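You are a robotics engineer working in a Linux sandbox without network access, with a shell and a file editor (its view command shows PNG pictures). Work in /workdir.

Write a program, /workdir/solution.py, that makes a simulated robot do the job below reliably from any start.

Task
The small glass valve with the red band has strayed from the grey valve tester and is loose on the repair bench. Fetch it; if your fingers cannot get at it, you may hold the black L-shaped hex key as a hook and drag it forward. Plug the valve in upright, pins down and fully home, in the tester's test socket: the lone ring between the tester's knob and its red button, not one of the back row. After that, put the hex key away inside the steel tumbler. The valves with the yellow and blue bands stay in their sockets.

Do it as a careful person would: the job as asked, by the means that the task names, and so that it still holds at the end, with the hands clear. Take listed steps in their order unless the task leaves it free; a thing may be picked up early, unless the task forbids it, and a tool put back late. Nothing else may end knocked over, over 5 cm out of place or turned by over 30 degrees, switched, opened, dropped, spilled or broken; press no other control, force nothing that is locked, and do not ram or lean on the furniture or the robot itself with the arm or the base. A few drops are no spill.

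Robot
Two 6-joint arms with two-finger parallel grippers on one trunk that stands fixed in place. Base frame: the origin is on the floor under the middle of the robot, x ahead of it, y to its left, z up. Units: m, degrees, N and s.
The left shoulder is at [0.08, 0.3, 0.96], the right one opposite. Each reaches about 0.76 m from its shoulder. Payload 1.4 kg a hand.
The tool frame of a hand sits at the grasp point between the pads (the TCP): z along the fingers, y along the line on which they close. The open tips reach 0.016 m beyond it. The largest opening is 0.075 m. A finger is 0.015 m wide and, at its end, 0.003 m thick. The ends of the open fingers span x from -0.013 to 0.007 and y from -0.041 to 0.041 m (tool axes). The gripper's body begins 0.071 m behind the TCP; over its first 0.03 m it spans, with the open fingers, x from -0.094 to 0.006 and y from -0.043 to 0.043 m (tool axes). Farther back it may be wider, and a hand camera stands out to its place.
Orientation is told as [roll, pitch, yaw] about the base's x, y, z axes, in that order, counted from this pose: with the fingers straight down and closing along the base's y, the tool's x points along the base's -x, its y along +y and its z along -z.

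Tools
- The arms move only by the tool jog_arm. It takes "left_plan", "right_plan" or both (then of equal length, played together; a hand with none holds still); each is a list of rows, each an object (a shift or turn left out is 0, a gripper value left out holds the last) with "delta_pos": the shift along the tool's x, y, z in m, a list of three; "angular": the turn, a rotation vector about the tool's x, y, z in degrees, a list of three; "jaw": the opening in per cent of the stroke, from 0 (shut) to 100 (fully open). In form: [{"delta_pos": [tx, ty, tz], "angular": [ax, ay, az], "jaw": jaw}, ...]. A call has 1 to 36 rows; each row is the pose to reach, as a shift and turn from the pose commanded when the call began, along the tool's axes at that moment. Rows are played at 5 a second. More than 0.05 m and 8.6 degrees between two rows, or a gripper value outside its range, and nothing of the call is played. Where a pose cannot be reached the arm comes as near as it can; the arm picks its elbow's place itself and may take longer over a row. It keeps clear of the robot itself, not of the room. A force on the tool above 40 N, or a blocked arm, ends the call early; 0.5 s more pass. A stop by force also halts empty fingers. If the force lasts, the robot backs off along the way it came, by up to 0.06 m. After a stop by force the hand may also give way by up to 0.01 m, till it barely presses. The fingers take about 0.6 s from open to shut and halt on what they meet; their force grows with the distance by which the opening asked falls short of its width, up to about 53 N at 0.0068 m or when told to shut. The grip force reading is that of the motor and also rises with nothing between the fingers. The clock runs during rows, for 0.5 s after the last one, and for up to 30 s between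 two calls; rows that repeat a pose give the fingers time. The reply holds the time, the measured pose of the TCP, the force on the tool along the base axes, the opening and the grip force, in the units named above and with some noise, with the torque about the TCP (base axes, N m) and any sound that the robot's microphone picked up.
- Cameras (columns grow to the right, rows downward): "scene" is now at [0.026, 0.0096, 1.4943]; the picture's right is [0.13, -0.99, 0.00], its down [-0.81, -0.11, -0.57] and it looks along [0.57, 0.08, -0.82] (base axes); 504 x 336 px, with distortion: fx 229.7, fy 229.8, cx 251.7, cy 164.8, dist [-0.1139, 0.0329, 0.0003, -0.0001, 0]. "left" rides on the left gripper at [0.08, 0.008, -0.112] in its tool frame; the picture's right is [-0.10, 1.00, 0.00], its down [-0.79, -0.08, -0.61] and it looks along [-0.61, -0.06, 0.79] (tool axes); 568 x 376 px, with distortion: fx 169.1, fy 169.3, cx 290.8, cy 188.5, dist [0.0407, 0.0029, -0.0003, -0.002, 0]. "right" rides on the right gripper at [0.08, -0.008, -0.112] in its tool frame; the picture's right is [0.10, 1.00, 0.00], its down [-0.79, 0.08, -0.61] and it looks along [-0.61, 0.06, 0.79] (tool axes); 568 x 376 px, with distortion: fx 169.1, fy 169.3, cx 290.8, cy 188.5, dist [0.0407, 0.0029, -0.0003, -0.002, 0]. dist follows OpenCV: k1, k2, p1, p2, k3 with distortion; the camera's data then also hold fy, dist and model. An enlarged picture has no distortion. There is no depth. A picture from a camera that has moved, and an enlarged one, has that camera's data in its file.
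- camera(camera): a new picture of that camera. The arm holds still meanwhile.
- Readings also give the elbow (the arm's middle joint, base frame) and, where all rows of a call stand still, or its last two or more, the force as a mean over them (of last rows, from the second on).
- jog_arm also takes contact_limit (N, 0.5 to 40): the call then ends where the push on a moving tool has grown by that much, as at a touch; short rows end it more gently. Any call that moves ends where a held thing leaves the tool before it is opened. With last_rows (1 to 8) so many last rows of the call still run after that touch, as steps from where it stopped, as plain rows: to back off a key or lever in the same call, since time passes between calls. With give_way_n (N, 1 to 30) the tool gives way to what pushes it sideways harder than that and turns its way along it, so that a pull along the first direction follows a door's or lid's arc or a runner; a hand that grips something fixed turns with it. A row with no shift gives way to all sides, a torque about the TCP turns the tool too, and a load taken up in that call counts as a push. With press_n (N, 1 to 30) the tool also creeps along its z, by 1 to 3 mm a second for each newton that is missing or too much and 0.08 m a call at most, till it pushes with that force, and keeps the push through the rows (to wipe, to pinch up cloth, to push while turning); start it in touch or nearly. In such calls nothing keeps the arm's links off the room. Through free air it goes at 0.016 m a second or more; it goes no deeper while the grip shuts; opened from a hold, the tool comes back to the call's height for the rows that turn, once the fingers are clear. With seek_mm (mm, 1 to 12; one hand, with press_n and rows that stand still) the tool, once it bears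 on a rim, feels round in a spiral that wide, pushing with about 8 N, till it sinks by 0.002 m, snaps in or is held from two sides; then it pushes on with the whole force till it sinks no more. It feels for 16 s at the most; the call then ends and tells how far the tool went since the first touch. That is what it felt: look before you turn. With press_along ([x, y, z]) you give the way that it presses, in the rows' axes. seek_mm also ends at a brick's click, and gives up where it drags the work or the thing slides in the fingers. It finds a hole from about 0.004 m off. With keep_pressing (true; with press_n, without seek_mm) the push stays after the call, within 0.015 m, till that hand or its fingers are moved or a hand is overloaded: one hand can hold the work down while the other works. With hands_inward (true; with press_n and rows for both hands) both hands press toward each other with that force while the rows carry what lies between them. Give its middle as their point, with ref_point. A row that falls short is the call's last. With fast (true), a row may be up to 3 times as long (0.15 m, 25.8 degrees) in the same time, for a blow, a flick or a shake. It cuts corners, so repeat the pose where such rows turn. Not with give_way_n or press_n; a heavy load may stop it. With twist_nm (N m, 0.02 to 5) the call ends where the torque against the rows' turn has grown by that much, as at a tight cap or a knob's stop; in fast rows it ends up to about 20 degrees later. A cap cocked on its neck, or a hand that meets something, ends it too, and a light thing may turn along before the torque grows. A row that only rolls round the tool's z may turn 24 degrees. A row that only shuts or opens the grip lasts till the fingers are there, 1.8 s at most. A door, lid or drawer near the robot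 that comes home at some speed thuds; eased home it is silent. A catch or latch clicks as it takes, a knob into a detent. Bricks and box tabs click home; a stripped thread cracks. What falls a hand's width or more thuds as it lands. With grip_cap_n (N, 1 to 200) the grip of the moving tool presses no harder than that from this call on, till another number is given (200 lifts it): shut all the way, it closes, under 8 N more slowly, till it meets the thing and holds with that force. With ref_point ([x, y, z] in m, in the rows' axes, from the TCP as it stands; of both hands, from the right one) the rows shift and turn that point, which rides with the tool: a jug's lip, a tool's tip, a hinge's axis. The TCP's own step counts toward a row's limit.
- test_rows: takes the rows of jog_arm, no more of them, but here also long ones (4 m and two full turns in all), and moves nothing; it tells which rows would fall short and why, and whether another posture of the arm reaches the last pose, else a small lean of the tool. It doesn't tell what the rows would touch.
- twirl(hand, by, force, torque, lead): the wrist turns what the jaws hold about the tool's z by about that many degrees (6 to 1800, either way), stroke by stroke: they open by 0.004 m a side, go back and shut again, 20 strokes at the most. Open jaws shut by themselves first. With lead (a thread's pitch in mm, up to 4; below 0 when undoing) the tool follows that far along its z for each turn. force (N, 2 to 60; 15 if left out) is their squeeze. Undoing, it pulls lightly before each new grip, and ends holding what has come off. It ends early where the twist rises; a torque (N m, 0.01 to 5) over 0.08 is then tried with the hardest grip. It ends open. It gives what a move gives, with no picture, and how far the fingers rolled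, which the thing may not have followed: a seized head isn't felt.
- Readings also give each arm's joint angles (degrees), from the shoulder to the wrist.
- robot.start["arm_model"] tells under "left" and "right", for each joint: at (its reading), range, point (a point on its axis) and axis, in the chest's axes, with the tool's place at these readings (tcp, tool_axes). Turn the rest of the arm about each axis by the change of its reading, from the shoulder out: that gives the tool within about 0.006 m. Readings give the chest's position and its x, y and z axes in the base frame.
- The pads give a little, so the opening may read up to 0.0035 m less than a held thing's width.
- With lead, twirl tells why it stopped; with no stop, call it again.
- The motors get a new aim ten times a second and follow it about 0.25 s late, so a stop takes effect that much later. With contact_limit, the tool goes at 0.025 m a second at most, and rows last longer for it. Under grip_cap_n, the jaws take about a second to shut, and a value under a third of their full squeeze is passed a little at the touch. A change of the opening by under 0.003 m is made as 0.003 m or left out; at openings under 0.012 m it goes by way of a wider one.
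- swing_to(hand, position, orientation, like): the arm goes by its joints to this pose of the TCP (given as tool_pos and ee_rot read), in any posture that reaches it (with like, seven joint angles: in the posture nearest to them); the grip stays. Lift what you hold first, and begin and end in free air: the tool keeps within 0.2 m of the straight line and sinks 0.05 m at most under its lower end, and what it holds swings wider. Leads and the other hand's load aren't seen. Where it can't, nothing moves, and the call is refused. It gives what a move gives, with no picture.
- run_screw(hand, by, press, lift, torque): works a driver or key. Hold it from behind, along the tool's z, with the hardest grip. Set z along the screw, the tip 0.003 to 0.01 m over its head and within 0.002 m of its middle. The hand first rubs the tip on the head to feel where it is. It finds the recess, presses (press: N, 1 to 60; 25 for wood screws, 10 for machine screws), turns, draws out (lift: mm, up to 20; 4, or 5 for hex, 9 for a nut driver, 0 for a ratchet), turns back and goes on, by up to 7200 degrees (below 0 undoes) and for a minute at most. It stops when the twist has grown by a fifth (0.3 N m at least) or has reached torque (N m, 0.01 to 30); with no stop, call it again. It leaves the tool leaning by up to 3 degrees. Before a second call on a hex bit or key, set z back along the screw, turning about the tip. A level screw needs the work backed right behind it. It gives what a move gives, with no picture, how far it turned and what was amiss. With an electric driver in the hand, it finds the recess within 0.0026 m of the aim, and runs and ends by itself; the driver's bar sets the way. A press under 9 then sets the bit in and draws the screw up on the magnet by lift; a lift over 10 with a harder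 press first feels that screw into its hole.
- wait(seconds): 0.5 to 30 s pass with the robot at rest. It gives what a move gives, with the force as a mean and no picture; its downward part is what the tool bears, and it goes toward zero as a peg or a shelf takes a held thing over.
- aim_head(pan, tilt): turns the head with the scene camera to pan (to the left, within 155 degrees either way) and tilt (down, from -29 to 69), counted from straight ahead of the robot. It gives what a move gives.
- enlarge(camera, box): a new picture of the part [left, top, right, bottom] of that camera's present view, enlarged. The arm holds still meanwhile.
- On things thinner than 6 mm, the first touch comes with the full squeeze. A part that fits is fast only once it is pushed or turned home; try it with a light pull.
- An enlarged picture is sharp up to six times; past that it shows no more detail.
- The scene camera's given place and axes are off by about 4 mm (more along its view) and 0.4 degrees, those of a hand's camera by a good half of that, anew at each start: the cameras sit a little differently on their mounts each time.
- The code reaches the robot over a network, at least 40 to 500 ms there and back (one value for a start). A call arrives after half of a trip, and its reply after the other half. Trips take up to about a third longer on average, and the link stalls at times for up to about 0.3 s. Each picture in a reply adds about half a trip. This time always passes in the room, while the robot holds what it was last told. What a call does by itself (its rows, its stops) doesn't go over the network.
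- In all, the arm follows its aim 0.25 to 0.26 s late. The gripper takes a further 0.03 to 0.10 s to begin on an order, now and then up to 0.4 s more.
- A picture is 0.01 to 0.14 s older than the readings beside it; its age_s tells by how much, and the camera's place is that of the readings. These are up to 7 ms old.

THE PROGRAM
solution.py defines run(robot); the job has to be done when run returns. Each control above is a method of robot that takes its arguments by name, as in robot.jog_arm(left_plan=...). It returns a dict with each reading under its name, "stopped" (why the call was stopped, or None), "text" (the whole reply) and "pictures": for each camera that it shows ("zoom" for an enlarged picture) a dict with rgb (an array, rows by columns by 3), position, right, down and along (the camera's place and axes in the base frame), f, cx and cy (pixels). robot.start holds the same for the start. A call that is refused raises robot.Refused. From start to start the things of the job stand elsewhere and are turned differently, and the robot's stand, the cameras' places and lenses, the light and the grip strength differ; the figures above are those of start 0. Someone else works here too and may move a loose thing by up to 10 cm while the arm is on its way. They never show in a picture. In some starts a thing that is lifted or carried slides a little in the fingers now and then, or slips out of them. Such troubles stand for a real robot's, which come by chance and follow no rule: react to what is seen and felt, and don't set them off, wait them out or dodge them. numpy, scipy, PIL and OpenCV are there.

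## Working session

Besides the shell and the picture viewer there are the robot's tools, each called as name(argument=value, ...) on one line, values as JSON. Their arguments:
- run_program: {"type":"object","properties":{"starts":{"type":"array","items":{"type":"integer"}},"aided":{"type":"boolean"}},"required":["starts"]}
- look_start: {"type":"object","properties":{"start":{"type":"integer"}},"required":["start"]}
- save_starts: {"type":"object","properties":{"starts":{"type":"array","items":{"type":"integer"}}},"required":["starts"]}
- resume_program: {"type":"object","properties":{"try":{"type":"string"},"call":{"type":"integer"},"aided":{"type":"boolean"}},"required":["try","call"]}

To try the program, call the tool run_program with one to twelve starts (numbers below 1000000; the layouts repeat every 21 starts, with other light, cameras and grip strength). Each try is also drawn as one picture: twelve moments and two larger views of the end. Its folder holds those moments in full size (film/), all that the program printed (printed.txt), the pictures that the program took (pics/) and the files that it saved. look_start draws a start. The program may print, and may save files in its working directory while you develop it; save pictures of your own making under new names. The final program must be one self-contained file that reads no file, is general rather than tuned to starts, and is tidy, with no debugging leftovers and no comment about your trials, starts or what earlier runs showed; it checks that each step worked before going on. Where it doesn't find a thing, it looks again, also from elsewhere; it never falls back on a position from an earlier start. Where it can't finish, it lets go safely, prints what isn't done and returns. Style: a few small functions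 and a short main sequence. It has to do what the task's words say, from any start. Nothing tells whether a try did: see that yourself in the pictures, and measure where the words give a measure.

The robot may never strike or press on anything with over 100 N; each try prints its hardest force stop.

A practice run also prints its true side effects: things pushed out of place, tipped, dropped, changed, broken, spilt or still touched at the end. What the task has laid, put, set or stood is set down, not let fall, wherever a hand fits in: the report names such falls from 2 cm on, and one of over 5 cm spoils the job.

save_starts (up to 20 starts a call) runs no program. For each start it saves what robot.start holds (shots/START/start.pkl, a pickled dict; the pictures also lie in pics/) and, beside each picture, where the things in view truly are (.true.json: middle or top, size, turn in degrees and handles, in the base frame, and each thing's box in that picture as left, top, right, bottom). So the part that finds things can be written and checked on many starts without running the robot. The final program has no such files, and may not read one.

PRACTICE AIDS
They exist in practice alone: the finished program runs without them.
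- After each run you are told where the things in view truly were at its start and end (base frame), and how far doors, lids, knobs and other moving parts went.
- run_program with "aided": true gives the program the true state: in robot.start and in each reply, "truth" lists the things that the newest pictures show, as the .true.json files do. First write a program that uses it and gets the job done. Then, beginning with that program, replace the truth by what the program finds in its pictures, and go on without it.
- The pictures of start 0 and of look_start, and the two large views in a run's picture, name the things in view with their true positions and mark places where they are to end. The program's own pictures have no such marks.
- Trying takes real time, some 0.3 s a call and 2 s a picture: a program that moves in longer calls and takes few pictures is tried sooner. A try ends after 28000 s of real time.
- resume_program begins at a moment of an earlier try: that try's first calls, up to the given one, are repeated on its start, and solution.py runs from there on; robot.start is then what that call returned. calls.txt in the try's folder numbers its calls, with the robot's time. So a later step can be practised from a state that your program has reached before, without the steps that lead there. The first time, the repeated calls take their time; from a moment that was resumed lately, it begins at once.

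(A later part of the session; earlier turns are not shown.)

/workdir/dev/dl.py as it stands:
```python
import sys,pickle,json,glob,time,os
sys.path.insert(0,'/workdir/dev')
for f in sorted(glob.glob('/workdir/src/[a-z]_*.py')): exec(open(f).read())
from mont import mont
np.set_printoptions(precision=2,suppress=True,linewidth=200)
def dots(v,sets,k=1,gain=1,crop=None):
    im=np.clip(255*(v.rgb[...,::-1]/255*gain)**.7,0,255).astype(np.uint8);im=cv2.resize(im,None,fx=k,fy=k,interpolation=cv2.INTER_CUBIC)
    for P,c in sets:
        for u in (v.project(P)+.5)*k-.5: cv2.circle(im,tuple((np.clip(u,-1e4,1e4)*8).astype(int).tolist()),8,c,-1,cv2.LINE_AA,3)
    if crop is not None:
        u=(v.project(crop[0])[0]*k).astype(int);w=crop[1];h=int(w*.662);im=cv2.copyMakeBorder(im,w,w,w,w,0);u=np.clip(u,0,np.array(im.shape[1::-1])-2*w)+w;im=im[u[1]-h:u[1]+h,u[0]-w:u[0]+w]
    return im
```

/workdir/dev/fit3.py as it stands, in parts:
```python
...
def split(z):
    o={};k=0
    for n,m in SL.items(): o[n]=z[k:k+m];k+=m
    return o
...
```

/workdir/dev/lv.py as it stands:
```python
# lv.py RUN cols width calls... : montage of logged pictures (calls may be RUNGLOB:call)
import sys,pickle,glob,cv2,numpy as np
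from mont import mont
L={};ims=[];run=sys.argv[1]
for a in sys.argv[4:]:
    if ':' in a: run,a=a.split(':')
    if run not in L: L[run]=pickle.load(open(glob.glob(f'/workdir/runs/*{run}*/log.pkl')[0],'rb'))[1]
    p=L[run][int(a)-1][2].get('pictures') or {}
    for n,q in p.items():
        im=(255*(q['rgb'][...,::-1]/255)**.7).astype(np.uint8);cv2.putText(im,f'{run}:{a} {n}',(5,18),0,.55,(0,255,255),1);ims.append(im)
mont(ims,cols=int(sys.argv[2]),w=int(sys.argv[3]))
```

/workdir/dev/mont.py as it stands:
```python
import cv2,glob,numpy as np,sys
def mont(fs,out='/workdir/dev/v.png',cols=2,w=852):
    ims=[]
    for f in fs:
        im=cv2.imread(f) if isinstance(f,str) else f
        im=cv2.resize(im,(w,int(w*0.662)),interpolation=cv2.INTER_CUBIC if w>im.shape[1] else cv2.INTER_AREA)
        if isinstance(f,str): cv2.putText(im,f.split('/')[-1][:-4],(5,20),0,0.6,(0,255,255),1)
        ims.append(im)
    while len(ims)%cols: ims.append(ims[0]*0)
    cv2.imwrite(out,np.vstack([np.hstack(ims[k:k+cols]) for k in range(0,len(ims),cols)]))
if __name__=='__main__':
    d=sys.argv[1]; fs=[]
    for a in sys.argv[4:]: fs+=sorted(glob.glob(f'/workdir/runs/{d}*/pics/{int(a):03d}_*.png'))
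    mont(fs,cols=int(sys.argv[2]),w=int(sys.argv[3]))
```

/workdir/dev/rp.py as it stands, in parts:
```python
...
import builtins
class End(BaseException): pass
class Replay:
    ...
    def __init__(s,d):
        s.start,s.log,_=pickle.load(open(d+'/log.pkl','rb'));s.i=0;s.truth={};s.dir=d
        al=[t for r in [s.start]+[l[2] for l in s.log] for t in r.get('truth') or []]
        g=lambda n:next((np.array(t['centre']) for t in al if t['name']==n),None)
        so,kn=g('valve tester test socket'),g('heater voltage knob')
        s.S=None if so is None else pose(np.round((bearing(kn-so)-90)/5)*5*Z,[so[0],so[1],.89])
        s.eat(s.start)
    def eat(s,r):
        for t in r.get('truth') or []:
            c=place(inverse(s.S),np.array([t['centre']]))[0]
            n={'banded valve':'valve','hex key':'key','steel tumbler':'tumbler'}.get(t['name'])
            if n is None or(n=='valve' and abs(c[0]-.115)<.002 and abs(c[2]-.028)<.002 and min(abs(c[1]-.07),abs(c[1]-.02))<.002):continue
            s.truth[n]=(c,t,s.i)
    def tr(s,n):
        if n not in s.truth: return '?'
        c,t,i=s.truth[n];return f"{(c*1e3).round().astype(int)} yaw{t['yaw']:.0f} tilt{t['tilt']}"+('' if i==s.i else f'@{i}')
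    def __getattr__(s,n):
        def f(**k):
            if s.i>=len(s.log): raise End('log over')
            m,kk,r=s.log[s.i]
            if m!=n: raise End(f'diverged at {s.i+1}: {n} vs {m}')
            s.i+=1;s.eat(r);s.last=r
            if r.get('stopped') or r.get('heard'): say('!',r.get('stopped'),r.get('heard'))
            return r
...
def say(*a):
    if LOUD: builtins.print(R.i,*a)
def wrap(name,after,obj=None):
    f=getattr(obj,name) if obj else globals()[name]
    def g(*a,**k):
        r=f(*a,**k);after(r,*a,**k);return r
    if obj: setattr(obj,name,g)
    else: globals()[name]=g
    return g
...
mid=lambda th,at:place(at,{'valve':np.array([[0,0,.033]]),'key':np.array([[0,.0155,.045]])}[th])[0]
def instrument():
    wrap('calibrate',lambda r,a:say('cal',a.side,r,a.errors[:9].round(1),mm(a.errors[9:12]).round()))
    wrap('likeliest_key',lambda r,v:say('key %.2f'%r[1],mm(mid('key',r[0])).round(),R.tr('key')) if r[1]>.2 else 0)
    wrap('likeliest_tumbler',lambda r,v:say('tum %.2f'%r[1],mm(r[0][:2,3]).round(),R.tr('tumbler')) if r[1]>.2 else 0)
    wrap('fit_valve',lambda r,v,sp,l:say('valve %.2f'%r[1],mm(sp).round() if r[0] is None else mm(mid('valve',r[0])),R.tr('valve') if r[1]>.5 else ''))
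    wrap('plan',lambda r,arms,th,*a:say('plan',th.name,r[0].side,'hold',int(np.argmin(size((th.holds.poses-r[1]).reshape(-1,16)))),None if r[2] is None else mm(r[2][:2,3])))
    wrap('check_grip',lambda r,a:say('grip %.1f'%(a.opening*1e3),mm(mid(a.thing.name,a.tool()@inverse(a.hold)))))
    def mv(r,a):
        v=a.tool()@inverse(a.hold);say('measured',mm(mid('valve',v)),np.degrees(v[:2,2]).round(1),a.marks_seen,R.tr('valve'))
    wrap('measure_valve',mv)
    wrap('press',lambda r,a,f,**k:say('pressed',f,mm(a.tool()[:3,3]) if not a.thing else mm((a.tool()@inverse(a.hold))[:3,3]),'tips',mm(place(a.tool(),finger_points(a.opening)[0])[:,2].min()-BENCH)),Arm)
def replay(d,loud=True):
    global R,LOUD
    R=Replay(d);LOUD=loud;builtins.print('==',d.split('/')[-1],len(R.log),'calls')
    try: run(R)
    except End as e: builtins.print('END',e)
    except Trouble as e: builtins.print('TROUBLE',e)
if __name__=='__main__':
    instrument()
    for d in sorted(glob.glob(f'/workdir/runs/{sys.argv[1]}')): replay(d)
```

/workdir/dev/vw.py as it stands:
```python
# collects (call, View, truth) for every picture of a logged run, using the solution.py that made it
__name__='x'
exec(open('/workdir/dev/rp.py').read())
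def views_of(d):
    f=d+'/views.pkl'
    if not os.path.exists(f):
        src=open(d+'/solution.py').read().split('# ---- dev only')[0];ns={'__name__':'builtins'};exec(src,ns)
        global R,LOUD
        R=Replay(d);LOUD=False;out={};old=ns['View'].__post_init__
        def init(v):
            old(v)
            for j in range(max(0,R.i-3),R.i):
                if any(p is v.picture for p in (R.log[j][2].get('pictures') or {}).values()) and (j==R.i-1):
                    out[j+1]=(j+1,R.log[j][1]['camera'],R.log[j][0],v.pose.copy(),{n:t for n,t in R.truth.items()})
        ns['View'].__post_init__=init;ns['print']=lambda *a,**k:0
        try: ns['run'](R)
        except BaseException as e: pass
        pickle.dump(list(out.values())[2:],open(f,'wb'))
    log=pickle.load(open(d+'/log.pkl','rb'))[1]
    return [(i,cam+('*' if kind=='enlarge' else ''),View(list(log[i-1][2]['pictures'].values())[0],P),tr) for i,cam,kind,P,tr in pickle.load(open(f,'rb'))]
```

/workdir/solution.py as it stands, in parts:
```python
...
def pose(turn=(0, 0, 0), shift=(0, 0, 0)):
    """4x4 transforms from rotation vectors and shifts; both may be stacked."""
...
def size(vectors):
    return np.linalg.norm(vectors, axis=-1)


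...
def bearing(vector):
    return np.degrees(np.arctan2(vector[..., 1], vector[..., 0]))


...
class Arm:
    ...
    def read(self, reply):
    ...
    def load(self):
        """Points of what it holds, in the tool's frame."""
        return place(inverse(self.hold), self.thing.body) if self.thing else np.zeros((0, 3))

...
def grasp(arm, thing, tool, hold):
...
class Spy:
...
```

run_program(starts=[3,4,8,11,12,14], aided=true)

```text
start 3: the program ran to its end; ended at 356 s after 170 calls; force stops 0; side effects: none; picture: runs/016_start3/film.png
truly, at the start (base frame, m): banded valve middle [0.7, 0.27, 0.853], turned 0.0 degrees; valve tester test socket middle [0.626, 0.01, 0.892], turned -90.0 degrees; hex key middle [0.549, 0.212, 0.822], turned -151.0 degrees; steel tumbler middle [0.524, -0.13, 0.864], turned -87.0 degrees; pickup winder crank middle [0.548, -0.42, 0.895], turned to 0.0 degrees (shut 0.0, open 360.0); turns counter reset button middle [0.608, -0.39, 0.944], slid to -0.0 (shut 0.0, open 0.003); shorts test button middle [0.621, -0.135, 0.894], slid to -0.0 (shut 0.0, open 0.003); heater voltage knob middle [0.626, 0.105, 0.899], turned to 0.0 degrees (shut 0.0, open 120.0); emission test button middle [0.621, -0.08, 0.894], slid to -0.0 (shut 0.0, open 0.003); small parts drawer middle [0.636, 0.45, 0.716], slid to 0.0 (shut 0.0, open 0.3); solder reel middle [0.766, 0.37, 0.834], turned 0.0 degrees; crimping lever middle [0.599, -0.6, 1.007], turned to -50.0 degrees (shut -50.0, open 3.0); string drawer middle [0.636, -0.05, 0.716], slid to 0.0 (shut 0.0, open 0.3); soldering iron middle [0.781, 0.48, 0.863], turned -90.0 degrees; soldering iron stand middle [0.756, 0.48, 0.846], turned -90.0 degrees; banded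 valve middle [0.741, 0.08, 0.918], turned -90.0 degrees
truly, at the end (base frame, m): banded valve middle [0.628, 0.009, 0.919], turned -30.0 degrees; valve tester test socket middle [0.626, 0.01, 0.892], turned -90.0 degrees; hex key middle [0.529, -0.131, 0.867], turned 158.0 degrees; steel tumbler middle [0.524, -0.13, 0.864], turned -87.0 degrees; crimping lever middle [0.599, -0.6, 1.007], turned to -50.0 degrees (shut -50.0, open 3.0); pickup winder crank middle [0.548, -0.42, 0.895], turned to 0.0 degrees (shut 0.0, open 360.0); waxing sponge middle [0.536, -0.72, 0.836]; turns counter reset button middle [0.608, -0.39, 0.944], slid to -0.0 (shut 0.0, open 0.003)
truly, parts that move: pickup winder crank turns from 0 (shut) to 360 (open) degrees: 0 at the start, 0 to 0 on the way, 0 at the end; turns counter reset button slides from 0 (shut) to 3 (open) mm: -0 at the start, -0 to -0 on the way, -0 at the end; shorts test button slides from 0 (shut) to 3 (open) mm: -0 at the start, -0 to -0 on the way, -0 at the end; heater voltage knob turns from 0 (shut) to 120 (open) degrees: 0 at the start, 0 to 0 on the way, 0 at the end; emission test button slides from 0 (shut) to 3 (open) mm: -0 at the start, -0 to -0 on the way, -0 at the end; small parts drawer slides from 0 (shut) to 300 (open) mm: 0 at the start, 0 to 0 on the way, 0 at the end; crimping lever turns from -50 (shut) to 3 (open) degrees: -50 at the start, -50 to -50 on the way, -50 at the end; string drawer slides from 0 (shut) to 300 (open) mm: 0 at the start, 0 to 0 on the way, 0 at the end
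Trying again, as the left arm stopped: stopped in row 4 (left hand): the held thing left the tool; the commanded pose is now the measured one.
Trying again, as the left arm stopped: stopped in row 3 (left hand): the held thing left the tool; the commanded pose is now the measured one.

start 4: the program crashed; ended at 21 s after 15 calls; force stops 0; side effects: none; picture: runs/016_start4/film.png
truly, at the start (base frame, m): banded valve middle [0.269, 0.792, 0.853], turned 45.0 degrees; hex key middle [0.141, 0.653, 0.822], turned 123.0 degrees; steel tumbler middle [0.553, 0.294, 0.864], turned 57.0 degrees; shorts test button middle [0.499, 0.45, 0.894], slid to -0.0 (shut 0.0, open 0.003); emission test button middle [0.46, 0.489, 0.894], slid to -0.0 (shut 0.0, open 0.003); pickup winder crank middle [0.649, 0.196, 0.895], turned to 0.0 degrees (shut 0.0, open 360.0); string drawer middle [0.45, 0.521, 0.716], slid to 0.0 (shut 0.0, open 0.3); emission meter needle middle [0.531, 0.563, 0.894], turned to -0.0 degrees (shut 0.0, open 80.0); banded valve middle [0.432, 0.687, 0.918], turned -45.0 degrees
truly, at the end (base frame, m): banded valve middle [0.269, 0.792, 0.853], turned 45.0 degrees; steel tumbler middle [0.553, 0.294, 0.864], turned 57.0 degrees
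truly, parts that move: shorts test button slides from 0 (shut) to 3 (open) mm: -0 at the start, -0 to -0 on the way, -0 at the end; emission test button slides from 0 (shut) to 3 (open) mm: -0 at the start, -0 to -0 on the way, -0 at the end; pickup winder crank turns from 0 (shut) to 360 (open) degrees: 0 at the start, 0 to 0 on the way, 0 at the end; string drawer slides from 0 (shut) to 300 (open) mm: 0 at the start, 0 to 0 on the way, 0 at the end; emission meter needle turns from 0 (shut) to 80 (open) degrees: -0 at the start, -0 to -0 on the way, -0 at the end; crimping lever turns from -50 (shut) to 3 (open) degrees: -50 at the start, -50 to -50 on the way, -50 at the end; dummy load switch turns from -7 (shut) to 7 (open) degrees: -7 at the start, -7 to -7 on the way, -7 at the end
Traceback (most recent call last):
  File "solution.py", line 1157, in run
    try: experiment(spy)
         ~~~~~~~~~~^^^^^
  File "solution.py", line 1195, in experiment
    main(spy);WORK.scene.look();WORK.scene.zoom(.03*Z,.15);WORK.scene.zoom(WORK.tumbler[:3,3],.2)
    ~~~~^^^^^
  File "solution.py", line 1137, in run
    persist(plug_valve, work)
    ~~~~~~~^^^^^^^^^^^^^^^^^^
  File "solution.py", line 1128, in persist
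    return step(work)
  File "solution.py", line 1074, in plug_valve
    arm = fetch(work, VALVE, Choices.only(SEATED))
  File "solution.py", line 1039, in fetch
    at = work.find(thing.name, thing.spot)
  File "solution.py", line 974, in find
    at = spot(camera, view)
  File "solution.py", line 1174, in _spot
    c,tilt=true_valve()
           ~~~~~~~~~~^^
  File "solution.py", line 1168, in true_valve
    so,kn=g('valve tester test socket'),g('heater voltage knob');S=pose(np.round((bearing(kn-so)-90)/5)*5*Z,[so[0],so[1],.89])
          ~^^^^^^^^^^^^^^^^^^^^^^^^^^^^
  File "solution.py", line 1167, in <lambda>
    g=lambda n:next(np.array(t['centre']) for t in al if t['name']==n)
               ~~~~^^^^^^^^^^^^^^^^^^^^^^^^^^^^^^^^^^^^^^^^^^^^^^^^^^^
StopIteration

start 8: the program ran to its end; ended at 347 s after 158 calls; force stops 0; side effects: none; picture: runs/016_start8/film.png
truly, at the start (base frame, m): banded valve middle [0.7, 0.37, 0.853], turned 0.0 degrees; valve tester test socket middle [0.626, 0.11, 0.892], turned -90.0 degrees; hex key middle [0.525, 0.423, 0.822], turned -16.0 degrees; steel tumbler middle [0.534, -0.186, 0.864], turned -45.0 degrees; pickup winder crank middle [0.548, -0.32, 0.895], turned to 0.0 degrees (shut 0.0, open 360.0); heater voltage knob middle [0.626, 0.205, 0.899], turned to 0.0 degrees (shut 0.0, open 120.0); crimping lever middle [0.599, -0.5, 1.007], turned to -50.0 degrees (shut -50.0, open 3.0); valve tester power switch middle [0.626, -0.09, 0.896], turned to -7.0 degrees (shut -7.0, open 7.0); pickup bobbin middle [0.716, -0.29, 0.895], turned to 0.0 degrees (shut 0.0, open 360.0); waxing sponge middle [0.536, -0.62, 0.836]; shorts test button middle [0.621, -0.035, 0.894], slid to -0.0 (shut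 0.0, open 0.003); emission test button middle [0.621, 0.02, 0.894], slid to -0.0 (shut 0.0, open 0.003); banded valve middle [0.741, 0.18, 0.918], turned -90.0 degrees; banded valve middle [0.741, 0.13, 0.918], turned -90.0 degrees; small parts drawer middle [0.636, 0.55, 0.716], slid to 0.0 (shut 0.0, open 0.3); string drawer middle [0.636, 0.05, 0.716], slid to 0.0 (shut 0.0, open 0.3)
truly, at the end (base frame, m): banded valve middle [0.626, 0.11, 0.918], turned -40.0 degrees; hex key middle [0.531, -0.194, 0.867], turned 130.0 degrees; steel tumbler middle [0.527, -0.188, 0.864], turned -45.0 degrees; crimping lever middle [0.599, -0.5, 1.007], turned to -50.0 degrees (shut -50.0, open 3.0); waxing sponge middle [0.536, -0.62, 0.836]; pickup winder crank middle [0.548, -0.32, 0.895], turned to 0.0 degrees (shut 0.0, open 360.0)
truly, parts that move: pickup winder crank turns from 0 (shut) to 360 (open) degrees: 0 at the start, 0 to 0 on the way, 0 at the end; heater voltage knob turns from 0 (shut) to 120 (open) degrees: 0 at the start, 0 to 0 on the way, 0 at the end; crimping lever turns from -50 (shut) to 3 (open) degrees: -50 at the start, -50 to -50 on the way, -50 at the end; valve tester power switch turns from -7 (shut) to 7 (open) degrees: -7 at the start, -7 to -7 on the way, -7 at the end; pickup bobbin turns from 0 (shut) to 360 (open) degrees: 0 at the start, 0 to 0 on the way, 0 at the end; shorts test button slides from 0 (shut) to 3 (open) mm: -0 at the start, -0 to -0 on the way, -0 at the end; emission test button slides from 0 (shut) to 3 (open) mm: -0 at the start, -0 to -0 on the way, -0 at the end; small parts drawer slides from 0 (shut) to 300 (open) mm: 0 at the start, 0 to 0 on the way, 0 at the end
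Trying again, as the left arm stopped: stopped in row 15 (left hand): it sank and bears again, or is held from two sides; the commanded pose is now the measured one.

start 11: the program crashed; ended at 573 s after 243 calls; force stops 0; side effects: none; picture: runs/016_start11/film.png
truly, at the start (base frame, m): banded valve middle [0.7, 0.12, 0.853], turned 0.0 degrees; valve tester test socket middle [0.626, -0.14, 0.892], turned -90.0 degrees; hex key middle [0.502, 0.075, 0.822], turned 68.0 degrees; steel tumbler middle [0.527, -0.252, 0.864], turned 139.0 degrees; small parts drawer middle [0.636, 0.3, 0.716], slid to 0.0 (shut 0.0, open 0.3); pickup winder crank middle [0.548, -0.57, 0.895], turned to 0.0 degrees (shut 0.0, open 360.0); string drawer middle [0.636, -0.2, 0.716], slid to 0.0 (shut 0.0, open 0.3); turns counter reset button middle [0.608, -0.54, 0.944], slid to -0.0 (shut 0.0, open 0.003); iron cord middle [0.667, 0.472, 0.826]; heater voltage knob middle [0.626, -0.045, 0.899], turned to 0.0 degrees (shut 0.0, open 120.0); soldering iron middle [0.781, 0.33, 0.863], turned -90.0 degrees; soldering iron stand middle [0.756, 0.33, 0.846], turned -90.0 degrees; solder reel middle [0.766, 0.22, 0.834], turned 0.0 degrees; banded valve middle [0.741, -0.12, 0.918], turned -90.0 degrees; banded valve middle [0.741, -0.07, 0.918], turned -90.0 degrees
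truly, at the end (base frame, m): banded valve middle [0.625, -0.14, 0.919], turned 23.0 degrees; valve tester test socket middle [0.626, -0.14, 0.892], turned -90.0 degrees; hex key middle [0.531, 0.079, 0.822], turned 81.0 degrees; steel tumbler middle [0.527, -0.252, 0.864], turned 139.0 degrees; heater voltage knob middle [0.626, -0.045, 0.899], turned to 0.0 degrees (shut 0.0, open 120.0); banded valve middle [0.741, -0.07, 0.918], turned -90.0 degrees; banded valve middle [0.741, -0.12, 0.918], turned -90.0 degrees; string drawer middle [0.636, -0.2, 0.716], slid to 0.0 (shut 0.0, open 0.3); solder reel middle [0.766, 0.22, 0.834], turned 0.0 degrees; small parts drawer middle [0.636, 0.3, 0.716], slid to 0.0 (shut 0.0, open 0.3); extractor power switch middle [0.868, 0.095, 0.861], turned to -7.0 degrees (shut -7.0, open 7.0); soldering iron middle [0.781, 0.33, 0.863], turned -90.0 degrees; soldering iron stand middle [0.756, 0.33, 0.846], turned -90.0 degrees; fume extractor middle [0.906, 0.14, 0.917], turned -90.0 degrees; supply voltage knob middle [0.897, -0.09, 0.944], turned to 0.0 degrees (shut 0.0, open 210.0); extractor fan middle [0.914, 0.14, 0.935], turned to -0.0 degrees (shut 0.0, open 360.0)
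truly, parts that move: small parts drawer slides from 0 (shut) to 300 (open) mm: 0 at the start, 0 to 0 on the way, 0 at the end; pickup winder crank turns from 0 (shut) to 360 (open) degrees: 0 at the start, 0 to 0 on the way, 0 at the end; string drawer slides from 0 (shut) to 300 (open) mm: 0 at the start, 0 to 0 on the way, 0 at the end; turns counter reset button slides from 0 (shut) to 3 (open) mm: -0 at the start, -0 to -0 on the way, -0 at the end; heater voltage knob turns from 0 (shut) to 120 (open) degrees: 0 at the start, 0 to 0 on the way, 0 at the end; extractor power switch turns from -7 (shut) to 7 (open) degrees: -7 at the start, -7 to -7 on the way, -7 at the end; supply voltage knob turns from 0 (shut) to 210 (open) degrees: 0 at the start, 0 to 0 on the way, 0 at the end; extractor fan turns from 0 (shut) to 360 (open) degrees: -0 at the start, -0 to -0 on the way, -0 at the end
Trying again, as the left hand has no room there with the valve.
Trying again, as the right arm stopped: stopped in row 15 (right hand): it sank and bears again, or is held from two sides; the commanded pose is now the measured one.
Trying again, as the key is not in the fingers.
Trying again, as the left arm stopped: stopped in row 4 (left hand): the held thing left the tool; the commanded pose is now the measured one.
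Trying again, as the key is not in the fingers.
Traceback (most recent call last):
  File "solution.py", line 1157, in run
    try: experiment(spy)
         ~~~~~~~~~~^^^^^
  File "solution.py", line 1195, in experiment
    main(spy);WORK.scene.look();WORK.scene.zoom(.03*Z,.15);WORK.scene.zoom(WORK.tumbler[:3,3],.2)
    ~~~~^^^^^
  File "solution.py", line 1138, in run
    persist(stow_key, work)
    ~~~~~~~^^^^^^^^^^^^^^^^
  File "solution.py", line 1132, in persist
    step(work)
    ~~~~^^^^^^
  File "solution.py", line 1099, in stow_key
    arm = fetch(work, KEY, inside(work.tumbler))
  File "solution.py", line 1050, in fetch
    grasp(arm, thing, best_tool(arm, thing, Choices.only(at), hold, work.blocks()), hold)
    ~~~~~^^^^^^^^^^^^^^^^^^^^^^^^^^^^^^^^^^^^^^^^^^^^^^^^^^^^^^^^^^^^^^^^^^^^^^^^^^^^^^^^
  File "solution.py", line 1015, in grasp
    check_grip(arm)
    ~~~~~~~~~~^^^^^
  File "solution.py", line 997, in check_grip
    raise Trouble(f"the {name} is not in the fingers")
<run_path>.Trouble: the key is not in the fingers

start 12: the program crashed; ended at 31 s after 18 calls; force stops 0; side effects: none; picture: runs/016_start12/film.png
truly, at the start (base frame, m): banded valve middle [0.7, 0.32, 0.853], turned 0.0 degrees; valve tester test socket middle [0.626, 0.06, 0.892], turned -90.0 degrees; hex key middle [0.511, 0.223, 0.822], turned 63.0 degrees; steel tumbler middle [0.512, -0.236, 0.864], turned -60.0 degrees; heater voltage knob middle [0.626, 0.155, 0.899], turned to 0.0 degrees (shut 0.0, open 120.0); valve tester power switch middle [0.626, -0.14, 0.896], turned to -7.0 degrees (shut -7.0, open 7.0); shorts test button middle [0.621, -0.085, 0.894], slid to -0.0 (shut 0.0, open 0.003); pickup bobbin middle [0.716, -0.34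, 0.895], turned to 0.0 degrees (shut 0.0, open 360.0); crimping lever middle [0.599, -0.55, 1.007], turned to -50.0 degrees (shut -50.0, open 3.0); emission test button middle [0.621, -0.03, 0.894], slid to -0.0 (shut 0.0, open 0.003); small parts drawer middle [0.636, 0.5, 0.716], slid to 0.0 (shut 0.0, open 0.3); banded valve middle [0.741, 0.13, 0.918], turned -90.0 degrees; solder reel middle [0.766, 0.42, 0.834], turned 0.0 degrees; waxing sponge middle [0.536, -0.67, 0.836]; banded valve middle [0.741, 0.08, 0.918], turned -90.0 degrees; string drawer middle [0.636, 0.0, 0.716], slid to 0.0 (shut 0.0, open 0.3)
truly, at the end (base frame, m): banded valve middle [0.7, 0.32, 0.853], turned 0.0 degrees; valve tester test socket middle [0.626, 0.06, 0.892], turned -90.0 degrees; hex key middle [0.511, 0.223, 0.822], turned 63.0 degrees; steel tumbler middle [0.512, -0.236, 0.864], turned -60.0 degrees; crimping lever middle [0.599, -0.55, 1.007], turned to -50.0 degrees (shut -50.0, open 3.0); pickup winder crank middle [0.548, -0.37, 0.895], turned to 0.0 degrees (shut 0.0, open 360.0); waxing sponge middle [0.536, -0.67, 0.836]
truly, parts that move: heater voltage knob turns from 0 (shut) to 120 (open) degrees: 0 at the start, 0 to 0 on the way, 0 at the end; valve tester power switch turns from -7 (shut) to 7 (open) degrees: -7 at the start, -7 to -7 on the way, -7 at the end; shorts test button slides from 0 (shut) to 3 (open) mm: -0 at the start, -0 to -0 on the way, -0 at the end; pickup bobbin turns from 0 (shut) to 360 (open) degrees: 0 at the start, 0 to 0 on the way, 0 at the end; crimping lever turns from -50 (shut) to 3 (open) degrees: -50 at the start, -50 to -50 on the way, -50 at the end; emission test button slides from 0 (shut) to 3 (open) mm: -0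 at the start, -0 to -0 on the way, -0 at the end; small parts drawer slides from 0 (shut) to 300 (open) mm: 0 at the start, 0 to 0 on the way, 0 at the end; string drawer slides from 0 (shut) to 300 (open) mm: 0 at the start, 0 to 0 on the way, 0 at the end
Traceback (most recent call last):
  File "solution.py", line 1157, in run
    try: experiment(spy)
         ~~~~~~~~~~^^^^^
  File "solution.py", line 1195, in experiment
    main(spy);WORK.scene.look();WORK.scene.zoom(.03*Z,.15);WORK.scene.zoom(WORK.tumbler[:3,3],.2)
    ~~~~^^^^^
  File "solution.py", line 1136, in run
    work = Workplace(robot, [Arm(robot, side) for side in ("left", "right")])
  File "solution.py", line 1163, in _i
    WORK,SPY=s,robot;_init(s,robot,arms)
                     ~~~~~^^^^^^^^^^^^^^
  File "solution.py", line 941, in __init__
    base = inverse(find_tester(robot))
                   ~~~~~~~~~~~^^^^^^^
  File "solution.py", line 917, in find_tester
    raise Trouble("the tester is not in sight")
<run_path>.Trouble: the tester is not in sight

start 14: the program crashed; ended at 345 s after 135 calls; force stops 0; side effects: none; picture: runs/016_start14/film.png
truly, at the start (base frame, m): banded valve middle [0.7, 0.32, 0.853], turned 0.0 degrees; valve tester test socket middle [0.626, 0.06, 0.892], turned -90.0 degrees; hex key middle [0.559, 0.404, 0.822], turned 84.0 degrees; steel tumbler middle [0.53, -0.083, 0.864], turned -124.0 degrees; heater voltage knob middle [0.626, 0.155, 0.899], turned to 0.0 degrees (shut 0.0, open 120.0); valve tester power switch middle [0.626, -0.14, 0.896], turned to -7.0 degrees (shut -7.0, open 7.0); shorts test button middle [0.621, -0.085, 0.894], slid to -0.0 (shut 0.0, open 0.003); pickup bobbin middle [0.716, -0.34, 0.895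], turned to 0.0 degrees (shut 0.0, open 360.0); crimping lever middle [0.599, -0.55, 1.007], turned to -50.0 degrees (shut -50.0, open 3.0); emission test button middle [0.621, -0.03, 0.894], slid to -0.0 (shut 0.0, open 0.003); small parts drawer middle [0.636, 0.5, 0.716], slid to 0.0 (shut 0.0, open 0.3); banded valve middle [0.741, 0.13, 0.918], turned -90.0 degrees; waxing sponge middle [0.536, -0.67, 0.836]; banded valve middle [0.741, 0.08, 0.918], turned -90.0 degrees; string drawer middle [0.636, 0.0, 0.716], slid to 0.0 (shut 0.0, open 0.3); soldering iron middle [0.781, 0.53, 0.863], turned -90.0 degrees
truly, at the end (base frame, m): banded valve middle [0.626, 0.06, 0.918], turned -42.0 degrees; valve tester test socket middle [0.626, 0.06, 0.892], turned -90.0 degrees; hex key middle [0.559, 0.404, 0.822], turned 84.0 degrees; steel tumbler middle [0.53, -0.083, 0.864], turned -124.0 degrees; crimping lever middle [0.599, -0.55, 1.007], turned to -50.0 degrees (shut -50.0, open 3.0); pickup winder crank middle [0.548, -0.37, 0.895], turned to 0.0 degrees (shut 0.0, open 360.0); turns counter reset button middle [0.608, -0.34, 0.944], slid to -0.0 (shut 0.0, open 0.003); waxing sponge middle [0.536, -0.67, 0.836]
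truly, parts that move: heater voltage knob turns from 0 (shut) to 120 (open) degrees: 0 at the start, 0 to 0 on the way, 0 at the end; valve tester power switch turns from -7 (shut) to 7 (open) degrees: -7 at the start, -7 to -7 on the way, -7 at the end; shorts test button slides from 0 (shut) to 3 (open) mm: -0 at the start, -0 to -0 on the way, -0 at the end; pickup bobbin turns from 0 (shut) to 360 (open) degrees: 0 at the start, 0 to 0 on the way, 0 at the end; crimping lever turns from -50 (shut) to 3 (open) degrees: -50 at the start, -50 to -50 on the way, -50 at the end; emission test button slides from 0 (shut) to 3 (open) mm: -0 at the start, -0 to -0 on the way, -0 at the end; small parts drawer slides from 0 (shut) to 300 (open) mm: 0 at the start, 0 to 0 on the way, 0 at the end; string drawer slides from 0 (shut) to 300 (open) mm: 0 at the start, 0 to 0 on the way, 0 at the end
Trying again, as the valve does not snap into the socket.
Trying again, as no hand gets at the key.
Trying again, as no hand gets at the key.
Trying again, as no hand gets at the key.
Traceback (most recent call last):
  File "solution.py", line 1157, in run
    try: experiment(spy)
         ~~~~~~~~~~^^^^^
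  File "solution.py", line 1195, in experiment
    main(spy);WORK.scene.look();WORK.scene.zoom(.03*Z,.15);WORK.scene.zoom(WORK.tumbler[:3,3],.2)
    ~~~~^^^^^
  File "solution.py", line 1138, in run
    persist(stow_key, work)
    ~~~~~~~^^^^^^^^^^^^^^^^
  File "solution.py", line 1132, in persist
    step(work)
    ~~~~^^^^^^
  File "solution.py", line 1099, in stow_key
    arm = fetch(work, KEY, inside(work.tumbler))
  File "solution.py", line 1040, in fetch
    arm, hold, rest = plan(work.arms, thing, at, targets, work.blocks())
                      ~~~~^^^^^^^^^^^^^^^^^^^^^^^^^^^^^^^^^^^^^^^^^^^^^^
  File "solution.py", line 786, in plan
    raise Trouble(f"no hand gets at the {thing.name}")
<run_path>.Trouble: no hand gets at the key
```

```bash
cd /workdir
python3 - <<'EOF'
p='/workdir/dev/rp.py';s=open(p).read()
s=s.replace("s.S=None if so is None else pose(np.round((bearing(kn-so)-90)/5)*5*Z,[so[0],so[1],.89])",
"v0=next(t for t in al if t['name']=='banded valve' and t['centre'][2]<.86);s.S=pose(v0['yaw']*Z,v0['centre'])@pose(shift=[-.074,-.26,.037]) if so is None or kn is None else pose(np.round((bearing(kn-so)-90)/5)*5*Z,[so[0],so[1],.89])")
s=s.replace('''    instrument()
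    for d in sorted(glob.glob(f'/workdir/runs/{sys.argv[1]}')): replay(d)''','''    for d in sorted(glob.glob(f'/workdir/runs/{sys.argv[1]}')):
        load(d);instrument();replay(d)''')
s=s.replace("def replay(d,loud=True):","def load(d):\n    exec(open(d+'/solution.py').read(),globals());Spy.save=lambda s:0\ndef replay(d,loud=True):")
s=s.replace("if r[1]>.2 else 0)\n    wrap('likeliest_tumbler'","if r[1]>.6 and v.lens[0,0]>300 else 0)\n    wrap('likeliest_tumbler'").replace("R.tr('tumbler')) if r[1]>.2 else 0)","R.tr('tumbler')) if r[1]>.45 else 0)")
s=s.replace("    except Trouble as e:","    except Exception as e:").replace("say('!',r.get('stopped'),r.get('heard'))","say('!',(r.get('stopped') or '')[:75],r.get('heard'))")
s=s.replace("s.eat(r);s.last=r","old=dict(s.truth);s.eat(r);s.last=r\n            for q in old:\n                if size(old[q][0]-s.truth[q][0])>.004 and q+'MOVE' not in QUIET: say('  moved',q,s.tr(q))")
s=s.replace("class End(","QUIET=()\nclass End(")
open(p,'w').write(s)
EOF
python3 dev/rp.py '016_start3' 2>&1 | tail -n +3
```

```text
10 tum 0.80 [-101. -138.] [-102 -140  -26] yaw-87 tilt0
13 plan valve left hold 12 None
25 cal left None [-0.3  0.1  0.2  2.8 -0.   2.6  1.   0.3  0. ] [ 3. -8.  1.]
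25 plan valve left hold 10 None
34 grip 19.8 [ 74. 260. -37.]
35   moved valve [ 78 259  -4] yaw0 tilt3
35 grip 19.9 [ 78.7 259.5  -1.8]
36   moved valve [-2 -1 69] yaw-30 tilt1
37   moved valve [-4  0 36] yaw-30 tilt1
38   moved valve [-2  1 48] yaw-30 tilt0
38 grip 20.0 [-1.   0.8 46.8]
42 measured [-2.  1. 48.] [ 0.3 -0. ] ['button', 'socket'] [-2  1 48] yaw-30 tilt0
43   moved valve [-1  1 40] yaw-30 tilt0
45   moved valve [-2  2 34] yaw-31 tilt6
46 pressed 20 [0.7 1.6 1. ] tips 90.7
47   moved valve [-2  3 50] yaw-31 tilt7
49   moved valve [-1  1 41] yaw-30 tilt2
49 grip 20.0 [-1.2  1.4 41.5]
53 measured [-1.  1. 41.] [ 0.8 -0.2] ['button', 'socket'] [-1  1 41] yaw-30 tilt2
54   moved valve [-1  1 32] yaw-30 tilt2
55   moved valve [ 0  1 44] yaw-30 tilt1
56   moved valve [ 2 -1 29] yaw-30 tilt4
56 !  snap
57 pressed 28 [ 1.3 -2.6 -5.5] tips 83.6
64 key 1.20 [-79. 201. -68.] [-77 202 -68] yaw-151 tilt0
65 key 1.20 [-80. 202. -68.] [-77 202 -68] yaw-151 tilt0
65 plan key left hold 58 [-141.5  204. ]
68 key 0.92 [-75. 206. -68.] [-77 202 -68] yaw-151 tilt0
75 pressed 3 [-78.5 219.7 -51.4] tips 1.0
78 pressed 3 [-77.3 219.4 -51.5] tips 0.9
79 grip 4.5 [-75.3 206.  -67.5]
80   moved key [-69 201 -35] yaw-154 tilt4
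80 grip 4.5 [-66.3 203.4 -34.5]
81   moved key [-119  241  -45] yaw-91 tilt4
82   moved key [-123  244  -60] yaw-91 tilt2
83   moved key [-119  244  -67] yaw-91 tilt2
84 pressed 3 [-135.7  201.7  -66.5] tips 1.6
88 plan key left hold 16 None
91 key 1.20 [-120.  248.  -68.] [-119  244  -68] yaw-91 tilt0
98 pressed 3 [-132.2  282.7  -49.4] tips 2.7
101 pressed 3 [-131.8  282.9  -49.4] tips 2.7
102 grip 4.3 [-119.9  248.5  -67.5]
103   moved key [-114  247  -68] yaw-94 tilt0
103 ! stopped in row 4 (left hand): the held thing left the tool; the commanded p None
Trying again, as the left arm stopped: stopped in row 4 (left hand): the held thing left the tool; the commanded pose is now the measured one.
109 key 1.20 [-116.  244.  -68.] [-114  247  -68] yaw-94 tilt0
110 key 1.20 [-114.  245.  -68.] [-114  247  -68] yaw-94 tilt0
110 plan key left hold 16 None
116 key 1.20 [-115.  247.  -68.] [-114  247  -68] yaw-94 tilt0
123 pressed 3 [-125.6  281.3  -48.7] tips 3.4
126 pressed 3 [-124.6  281.5  -48.7] tips 3.4
127 grip 4.3 [-114.6  247.2  -67.5]
128   moved key [-104  248  -40] yaw-96 tilt4
128 grip 4.3 [-104.9  249.2  -39.1]
129   moved key [-94 262 -68] yaw-98 tilt0
129 ! stopped in row 3 (left hand): the held thing left the tool; the commanded p None
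Trying again, as the left arm stopped: stopped in row 3 (left hand): the held thing left the tool; the commanded pose is now the measured one.
135 key 1.20 [-94. 260. -68.] [-94 262 -68] yaw-98 tilt0
136 key 1.20 [-96. 260. -68.] [-94 262 -68] yaw-98 tilt0
136 plan key left hold 10 None
139 key 1.20 [-97. 261. -68.] [-94 262 -68] yaw-98 tilt0
146 pressed 3 [-108.1  291.5  -49.4] tips 3.4
149 pressed 3 [-107.6  291.2  -49.4] tips 3.4
150 grip 4.4 [-97.1 261.  -67.5]
151   moved key [-88 263 -37] yaw-99 tilt5
151 grip 4.4 [-87.3 261.8 -37.1]
152   moved key [-111 -136  147] yaw-44 tilt93
154 tum 0.82 [-101. -138.] [-102 -140  -26] yaw-87 tilt0
155 tum 0.81 [-101. -138.] [-102 -140  -26] yaw-87 tilt0
156   moved key [-109 -137  127] yaw-34 tilt91
156 grip 4.4 [-102.5 -141.9  127.4]
159   moved key [-105 -138   -6] yaw138 tilt79
162   moved key [ -97 -141  -23] yaw158 tilt64
```

```bash
cd /workdir && for s in 8 11 14; do python3 dev/rp.py "016_start$s" 2>&1 | grep -v -e 'tum 0' | cut -c1-110 | sed 's/  */ /g; s/stopped in row//' | awk '/moved/{if($0!~/tilt[0-2]$/ || prev!~/moved/) print; prev=$0; next}{print; prev=$0}' | head -75; done
```

```text
== 016_start8 158 calls
13 plan valve left hold 10 None
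25 cal left None [-0.8 -0.9 -0.2 -3.8 1. -1.9 0.4 0.9 0. ] [-24. -8. 8.]
25 plan valve left hold 12 None
34 moved valve [ 74 256 -37] yaw-1 tilt1
34 grip 19.8 [ 74. 260. -37.]
35 moved valve [ 79 256 -1] yaw-1 tilt3
35 grip 19.8 [ 79. 260.1 0.1]
36 moved valve [-3 0 73] yaw-25 tilt1
38 grip 19.8 [-1.1 1. 46.7]
42 measured [-3. 0. 49.] [ 0.9 -0.1] ['meter', 'socket'] [-3 0 49] yaw-25 tilt1
44 moved valve [-2 0 39] yaw-25 tilt0
45 !  15 (left hand): it sank and bears again, or is held from two snap
Trying again, as the left arm stopped:  15 (left hand): it sank and bears again, or is held from
47 moved valve [-28 135 65] yaw-49 tilt4
47 ! pop
48 moved valve [-32 134 44] yaw-49 tilt1
49 moved valve [-29 133 33] yaw-49 tilt3
50 pressed 3 [-29.4 133.6 1.5] tips 88.7
58 plan valve left hold 10 None
67 grip 18.6 [-26. 133. 33.]
68 moved valve [-25 133 66] yaw-48 tilt4
68 grip 18.5 [-24.2 132. 66.8]
69 moved valve [-5 0 69] yaw-42 tilt1
71 grip 18.5 [-0.8 -0.7 48.5]
75 measured [-5. -0. 48.] [ 0.4 -0.1] ['meter', 'socket'] [-5 0 48] yaw-42 tilt0
76 moved valve [-3 -1 40] yaw-42 tilt0
77 moved valve [-3 0 28] yaw-42 tilt11
78 pressed 20 [ 2.2 -2.2 -5.6] tips 88.1
79 moved valve [-2 0 48] yaw-42 tilt13
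81 grip 18.4 [-1.4 -0.2 46.4]
85 measured [-2. -1. 46.] [ 0.6 -0.1] ['meter', 'socket'] [-2 -1 46] yaw-41 tilt1
87 moved valve [-1 -1 39] yaw-41 tilt1
88 ! snap
89 pressed 28 [-0.8 -0.5 -6.2] tips 86.9
96 key 1.20 [-103. 312. -68.] [-101 313 -68] yaw-16 tilt0
97 key 1.20 [-104. 312. -68.] [-101 313 -68] yaw-16 tilt0
97 plan key left hold 76 [-141.5 4. ]
103 key 1.20 [-102. 316. -68.] [-101 313 -68] yaw-16 tilt0
110 pressed 3 [-105. 301. -52.3] tips 0.2
113 pressed 3 [-104.6 301.1 -52.3] tips 0.2
114 grip 4.6 [-102.1 315.7 -67.5]
115 moved key [-92 317 -34] yaw-21 tilt4
115 grip 4.6 [-93.1 317.5 -33.5]
116 moved key [-115 51 -38] yaw-91 tilt5
117 moved key [-123 52 -56] yaw-91 tilt3
118 moved key [-120 51 -66] yaw-91 tilt4
119 pressed 3 [-137.3 3.6 -68.9] tips -1.8
123 plan key left hold 16 None
127 key 1.20 [-118. 49. -68.] [-120 51 -68] yaw-91 tilt0
133 pressed 3 [-129.9 82.3 -52.5] tips -0.6
134 moved key [-115 50 -68] yaw-97 tilt0
136 pressed 3 [-129.7 82.3 -52.4] tips -0.4
137 moved key [-111 51 -67] yaw-90 tilt1
137 grip 4.2 [-117.5 49.3 -67.5]
138 moved key [-104 51 -37] yaw-90 tilt4
138 grip 4.2 [-109.1 48.3 -37.1]
139 moved key [-104 -292 164] yaw-77 tilt92
143 moved key [-103 -296 144] yaw-128 tilt90
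143 grip 4.2 [ -92.8 -295.7 143.1]
146 moved key [-103 -296 -2] yaw140 tilt78
150 moved key [ -95 -304 -23] yaw130 tilt65
== 016_start11 243 calls
13 plan valve left hold 17 [-35. 45.]
25 cal left None [-0.1 1.3 -0.4 3.5 -0.7 3.2 1.1 -0.2 0. ] [12. 6. 18.]
25 plan valve left hold 19 None
34 moved valve [ 71 252 -36] yaw2 tilt7
34 grip 18.7 [ 74. 260. -37.]
35 moved valve [ 75 252 -8] yaw2 tilt5
35 grip 18.7 [ 78.8 259.7 -5.9]
Trying again, as the left hand has no room there with the valve.
36 moved valve [-37 129 68] yaw-10 tilt4
37 moved valve [-40 131 44] yaw-10 tilt6
38 moved valve [-31 126 33] yaw-8 tilt4
39 pressed 3 [-24.4 129.3 -1.9] tips 107.2
40 moved valve [-35 128 33] yaw-9 tilt3
47 plan valve right hold 12 None
59 cal right None [ 0. 0.2 -0.5 4.7 -1.1 -0.4 0.8 -0. -0.1] [21. -5. 1.]
59 plan valve right hold 10 None
68 grip 19.9 [-33. 127. 33.]
69 moved valve [-32 129 66] yaw-9 tilt3
69 grip 19.9 [-32.6 127.2 66.4]
70 moved valve [ 0 0 65] yaw15 tilt1
72 grip 19.9 [-2. -0.8 44.5]
76 measured [-2. -0. 47.] [1.1 0.7] ['socket'] [-2 0 47] yaw15 tilt2
77 moved valve [-2 1 36] yaw15 tilt1
79 !  15 (right hand): it sank and bears again, or is held from tw snap
Trying again, as the right arm stopped:  15 (right hand): it sank and bears again, or is held fr
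82 moved valve [-34 43 64] yaw26 tilt2
82 ! pop
83 moved valve [-36 44 40] yaw26 tilt2
84 moved valve [-26 48 33] yaw26 tilt3
85 pressed 3 [-22.4 49.1 1.3] tips 92.4
92 plan valve right hold 10 None
100 grip 19.9 [-24. 48. 33.]
101 moved valve [-23 49 65] yaw26 tilt3
101 grip 19.9 [-24.1 47.5 65.4]
102 moved valve [ 1 3 74] yaw20 tilt2
104 grip 19.9 [-1.6 -1.1 46.3]
108 measured [-0. 1. 46.] [0.6 0.2] ['socket'] [ 0 1 46] yaw20 tilt0
109 moved valve [-3 0 35] yaw20 tilt1
111 moved valve [-4 1 34] yaw17 tilt7
112 pressed 20 [ 2. 4.3 -0.4] tips 95.8
113 moved valve [-4 3 44] yaw17 tilt8
115 moved valve [-3 -2 44] yaw21 tilt3
115 grip 19.9 [-2.2 -0.6 43.2]
119 measured [-3. -2. 44.] [0.9 0.2] [] [-3 -2 44] yaw21 tilt3
122 moved valve [ 1 0 33] yaw23 tilt1
123 pressed 28 [ 6.8 2.3 -0.7] tips 95.6
124 moved valve [ 1 0 48] yaw23 tilt0
125 moved valve [ 0 -3 55] yaw22 tilt9
126 moved valve [-2 -1 43] yaw22 tilt11
126 grip 19.9 [-1.5 -1.1 43.3]
130 measured [-2. -1. 43.] [0.9 0.4] [] [-2 -1 43] yaw22 tilt11
131 moved valve [ 1 -1 40] yaw22 tilt11
132 moved valve [ 3 3 29] yaw19 tilt4
133 pressed 28 [ 8.9 4.5 -6.1] tips 90.0
134 moved valve [ 3 4 43] yaw19 tilt3
135 moved valve [-2 2 53] yaw22 tilt10
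136 moved valve [-2 1 46] yaw22 tilt11
136 grip 19.9 [-0.9 0.6 45.7]
140 measured [-2. 1. 46.] [0.5 0. ] ['spare'] [-2 1 47] yaw22 tilt11
141 moved valve [-3 1 39] yaw22 tilt11
143 moved valve [ 3 0 28] yaw23 tilt9
143 ! snap
144 pressed 28 [ 3.8 1.3 -6.3] tips 90.9
145 moved valve [-1 0 29] yaw23 tilt1
151 key 1.20 [-127. 213. -68.] [-124 215 -68] yaw68 tilt0
152 key 1.20 [-128. 212. -68.] [-124 215 -68] yaw68 tilt0
152 plan key left hold 5 None
158 key 1.20 [-125. 215. -68.] [-124 215 -68] yaw68 tilt0
160 moved key [-106 272 -67] yaw68 tilt0
165 pressed 3 [-129. 168.9 -47.1] tips 4.2
168 pressed 3 [-126.9 167.4 -48. ] tips 4.3
Trying again, as the key is not in the fingers.
174 key 1.20 [-106. 277. -68.] [-103 280 -68] yaw69 tilt0
175 key 1.20 [-106. 277. -68.] [-103 280 -68] yaw69 tilt0
== 016_start14 135 calls
13 plan valve left hold 10 None
25 cal left None [ 0.4 -0.9 0.9 0.7 2.3 -2.5 0.7 0.4 -0. ] [ 3. -6. 7.]
25 plan valve left hold 10 None
34 grip 19.7 [ 74. 260. -37.]
35 moved valve [ 78 258 -3] yaw-1 tilt3
35 grip 19.7 [ 79.3 259.3 -2.3]
36 moved valve [-2 0 73] yaw-25 tilt1
38 grip 19.7 [-1.6 -0.2 46.3]
42 measured [-3. -1. 49.] [0.7 0. ] ['meter', 'socket'] [-3 -1 49] yaw-25 tilt1
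43 moved valve [-2 -1 42] yaw-25 tilt1
45 moved valve [-2 1 32] yaw-26 tilt5
46 pressed 20 [ 0.6 -0.5 -1. ] tips 86.7
47 moved valve [-3 1 49] yaw-26 tilt6
49 grip 19.7 [-1.8 0.4 44.9]
53 measured [-2. 0. 45.] [ 0.5 -0.1] ['meter', 'socket'] [-2 0 45] yaw-26 tilt2
56 moved valve [-2 2 34] yaw-29 tilt5
57 pressed 28 [ 1.6 -0.5 1. ] tips 87.9
58 moved valve [-2 3 49] yaw-29 tilt6
59 moved valve [ 2 3 54] yaw-27 tilt3
60 moved valve [-1 0 44] yaw-27 tilt4
60 grip 19.7 [-1.5 -0.3 45.1]
64 measured [-1. 0. 45.] [ 0.6 -0.2] ['meter', 'socket'] [-1 0 45] yaw-27 tilt4
65 moved valve [ 2 1 41] yaw-27 tilt4
66 moved valve [-1 3 34] yaw-31 tilt5
67 pressed 28 [ 3.2 -0.2 0.5] tips 87.1
68 moved valve [-1 4 47] yaw-31 tilt6
69 moved valve [-1 4 52] yaw-28 tilt5
70 moved valve [-1 1 46] yaw-28 tilt5
70 grip 19.7 [-1.3 0.2 46.3]
74 measured [-1. 1. 46.] [ 0.3 -0. ] ['meter', 'socket'] [-1 1 46] yaw-28 tilt5
75 moved valve [-3 1 36] yaw-28 tilt6
78 pressed 28 [ 6.7 -3.8 -5.4] tips 82.7
79 moved valve [ 1 -2 42] yaw-27 tilt3
Trying again, as the valve does not snap into the socket.
80 moved valve [-34 134 64] yaw-46 tilt4
81 moved valve [-35 135 43] yaw-46 tilt5
82 moved valve [-29 134 33] yaw-46 tilt4
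83 pressed 3 [-26.5 132.6 0.4] tips 87.9
91 plan valve left hold 10 None
100 grip 18.8 [-29. 136. 33.]
101 moved valve [-28 134 63] yaw-44 tilt3
101 grip 18.8 [-27.3 135.9 63.3]
102 moved valve [-2 -2 67] yaw-44 tilt0
104 grip 18.8 [-1.9 -0.5 44.4]
108 measured [-3. -2. 44.] [ 0.7 -0.1] ['meter', 'socket'] [-3 -2 44] yaw-44 tilt1
110 moved valve [ 0 0 28] yaw-42 tilt1
110 ! snap
111 pressed 20 [-0. -0.5 -5.5] tips 89.6
119 key 1.20 [-69. 340. -68.] [-67 344 -68] yaw84 tilt0
120 key 1.20 [-68. 340. -68.] [-67 344 -68] yaw84 tilt0
Trying again, as no hand gets at the key.
124 key 1.20 [-69. 340. -68.] [-67 344 -68] yaw84 tilt0
125 key 1.20 [-68. 340. -68.] [-67 344 -68] yaw84 tilt0
Trying again, as no hand gets at the key.
129 key 1.20 [-68. 340. -68.] [-67 344 -68] yaw84 tilt0
130 key 1.20 [-69. 339. -68.] [-67 344 -68] yaw84 tilt0
Trying again, as no hand gets at the key.
134 key 1.20 [-69. 340. -68.] [-67 344 -68] yaw84 tilt0
135 key 1.20 [-70. 339. -68.] [-67 344 -68] yaw84 tilt0
TROUBLE no hand gets at the key
```

```bash
cd /workdir
python3 - <<'EOF'
import pickle
for s,cs in((14,(45,56,66,77,110)),(3,(45,56))):
    l=pickle.load(open(f'/workdir/runs/016_start{s}/log.pkl','rb'))[1]
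    for c in cs:
        r=l[c-1][2];t=r['text'];print(s,c,l[c-1][1].get('press_n'),'%.0fs'%(r['t']-l[c-2][2]['t']),r['left_ft_force'],t.split('t:')[0][:120],t.split('head pan')[1][20:].split('truth')[0].strip()[:260])
EOF
python3 dev/lv.py 016_start12 4 450 5 6 016_start3:154 158 161 016_start8:141 148 42
```

```text
14 45 20 19s [-0.4, -0.5, 11.8]  
14 56 28 19s [-13.6, 3.0, 7.7]  
14 66 28 19s [-1.7, -4.0, 8.4]  
14 77 28 20s [-12.5, 5.1, 8.7]  
14 110 20 12s [-5.2, 3.8, 9.3]  heard: snap
3 45 20 19s [1.4, -1.2, 9.6]  
3 56 28 25s [-2.2, 1.7, 12.2]  heard: snap
```

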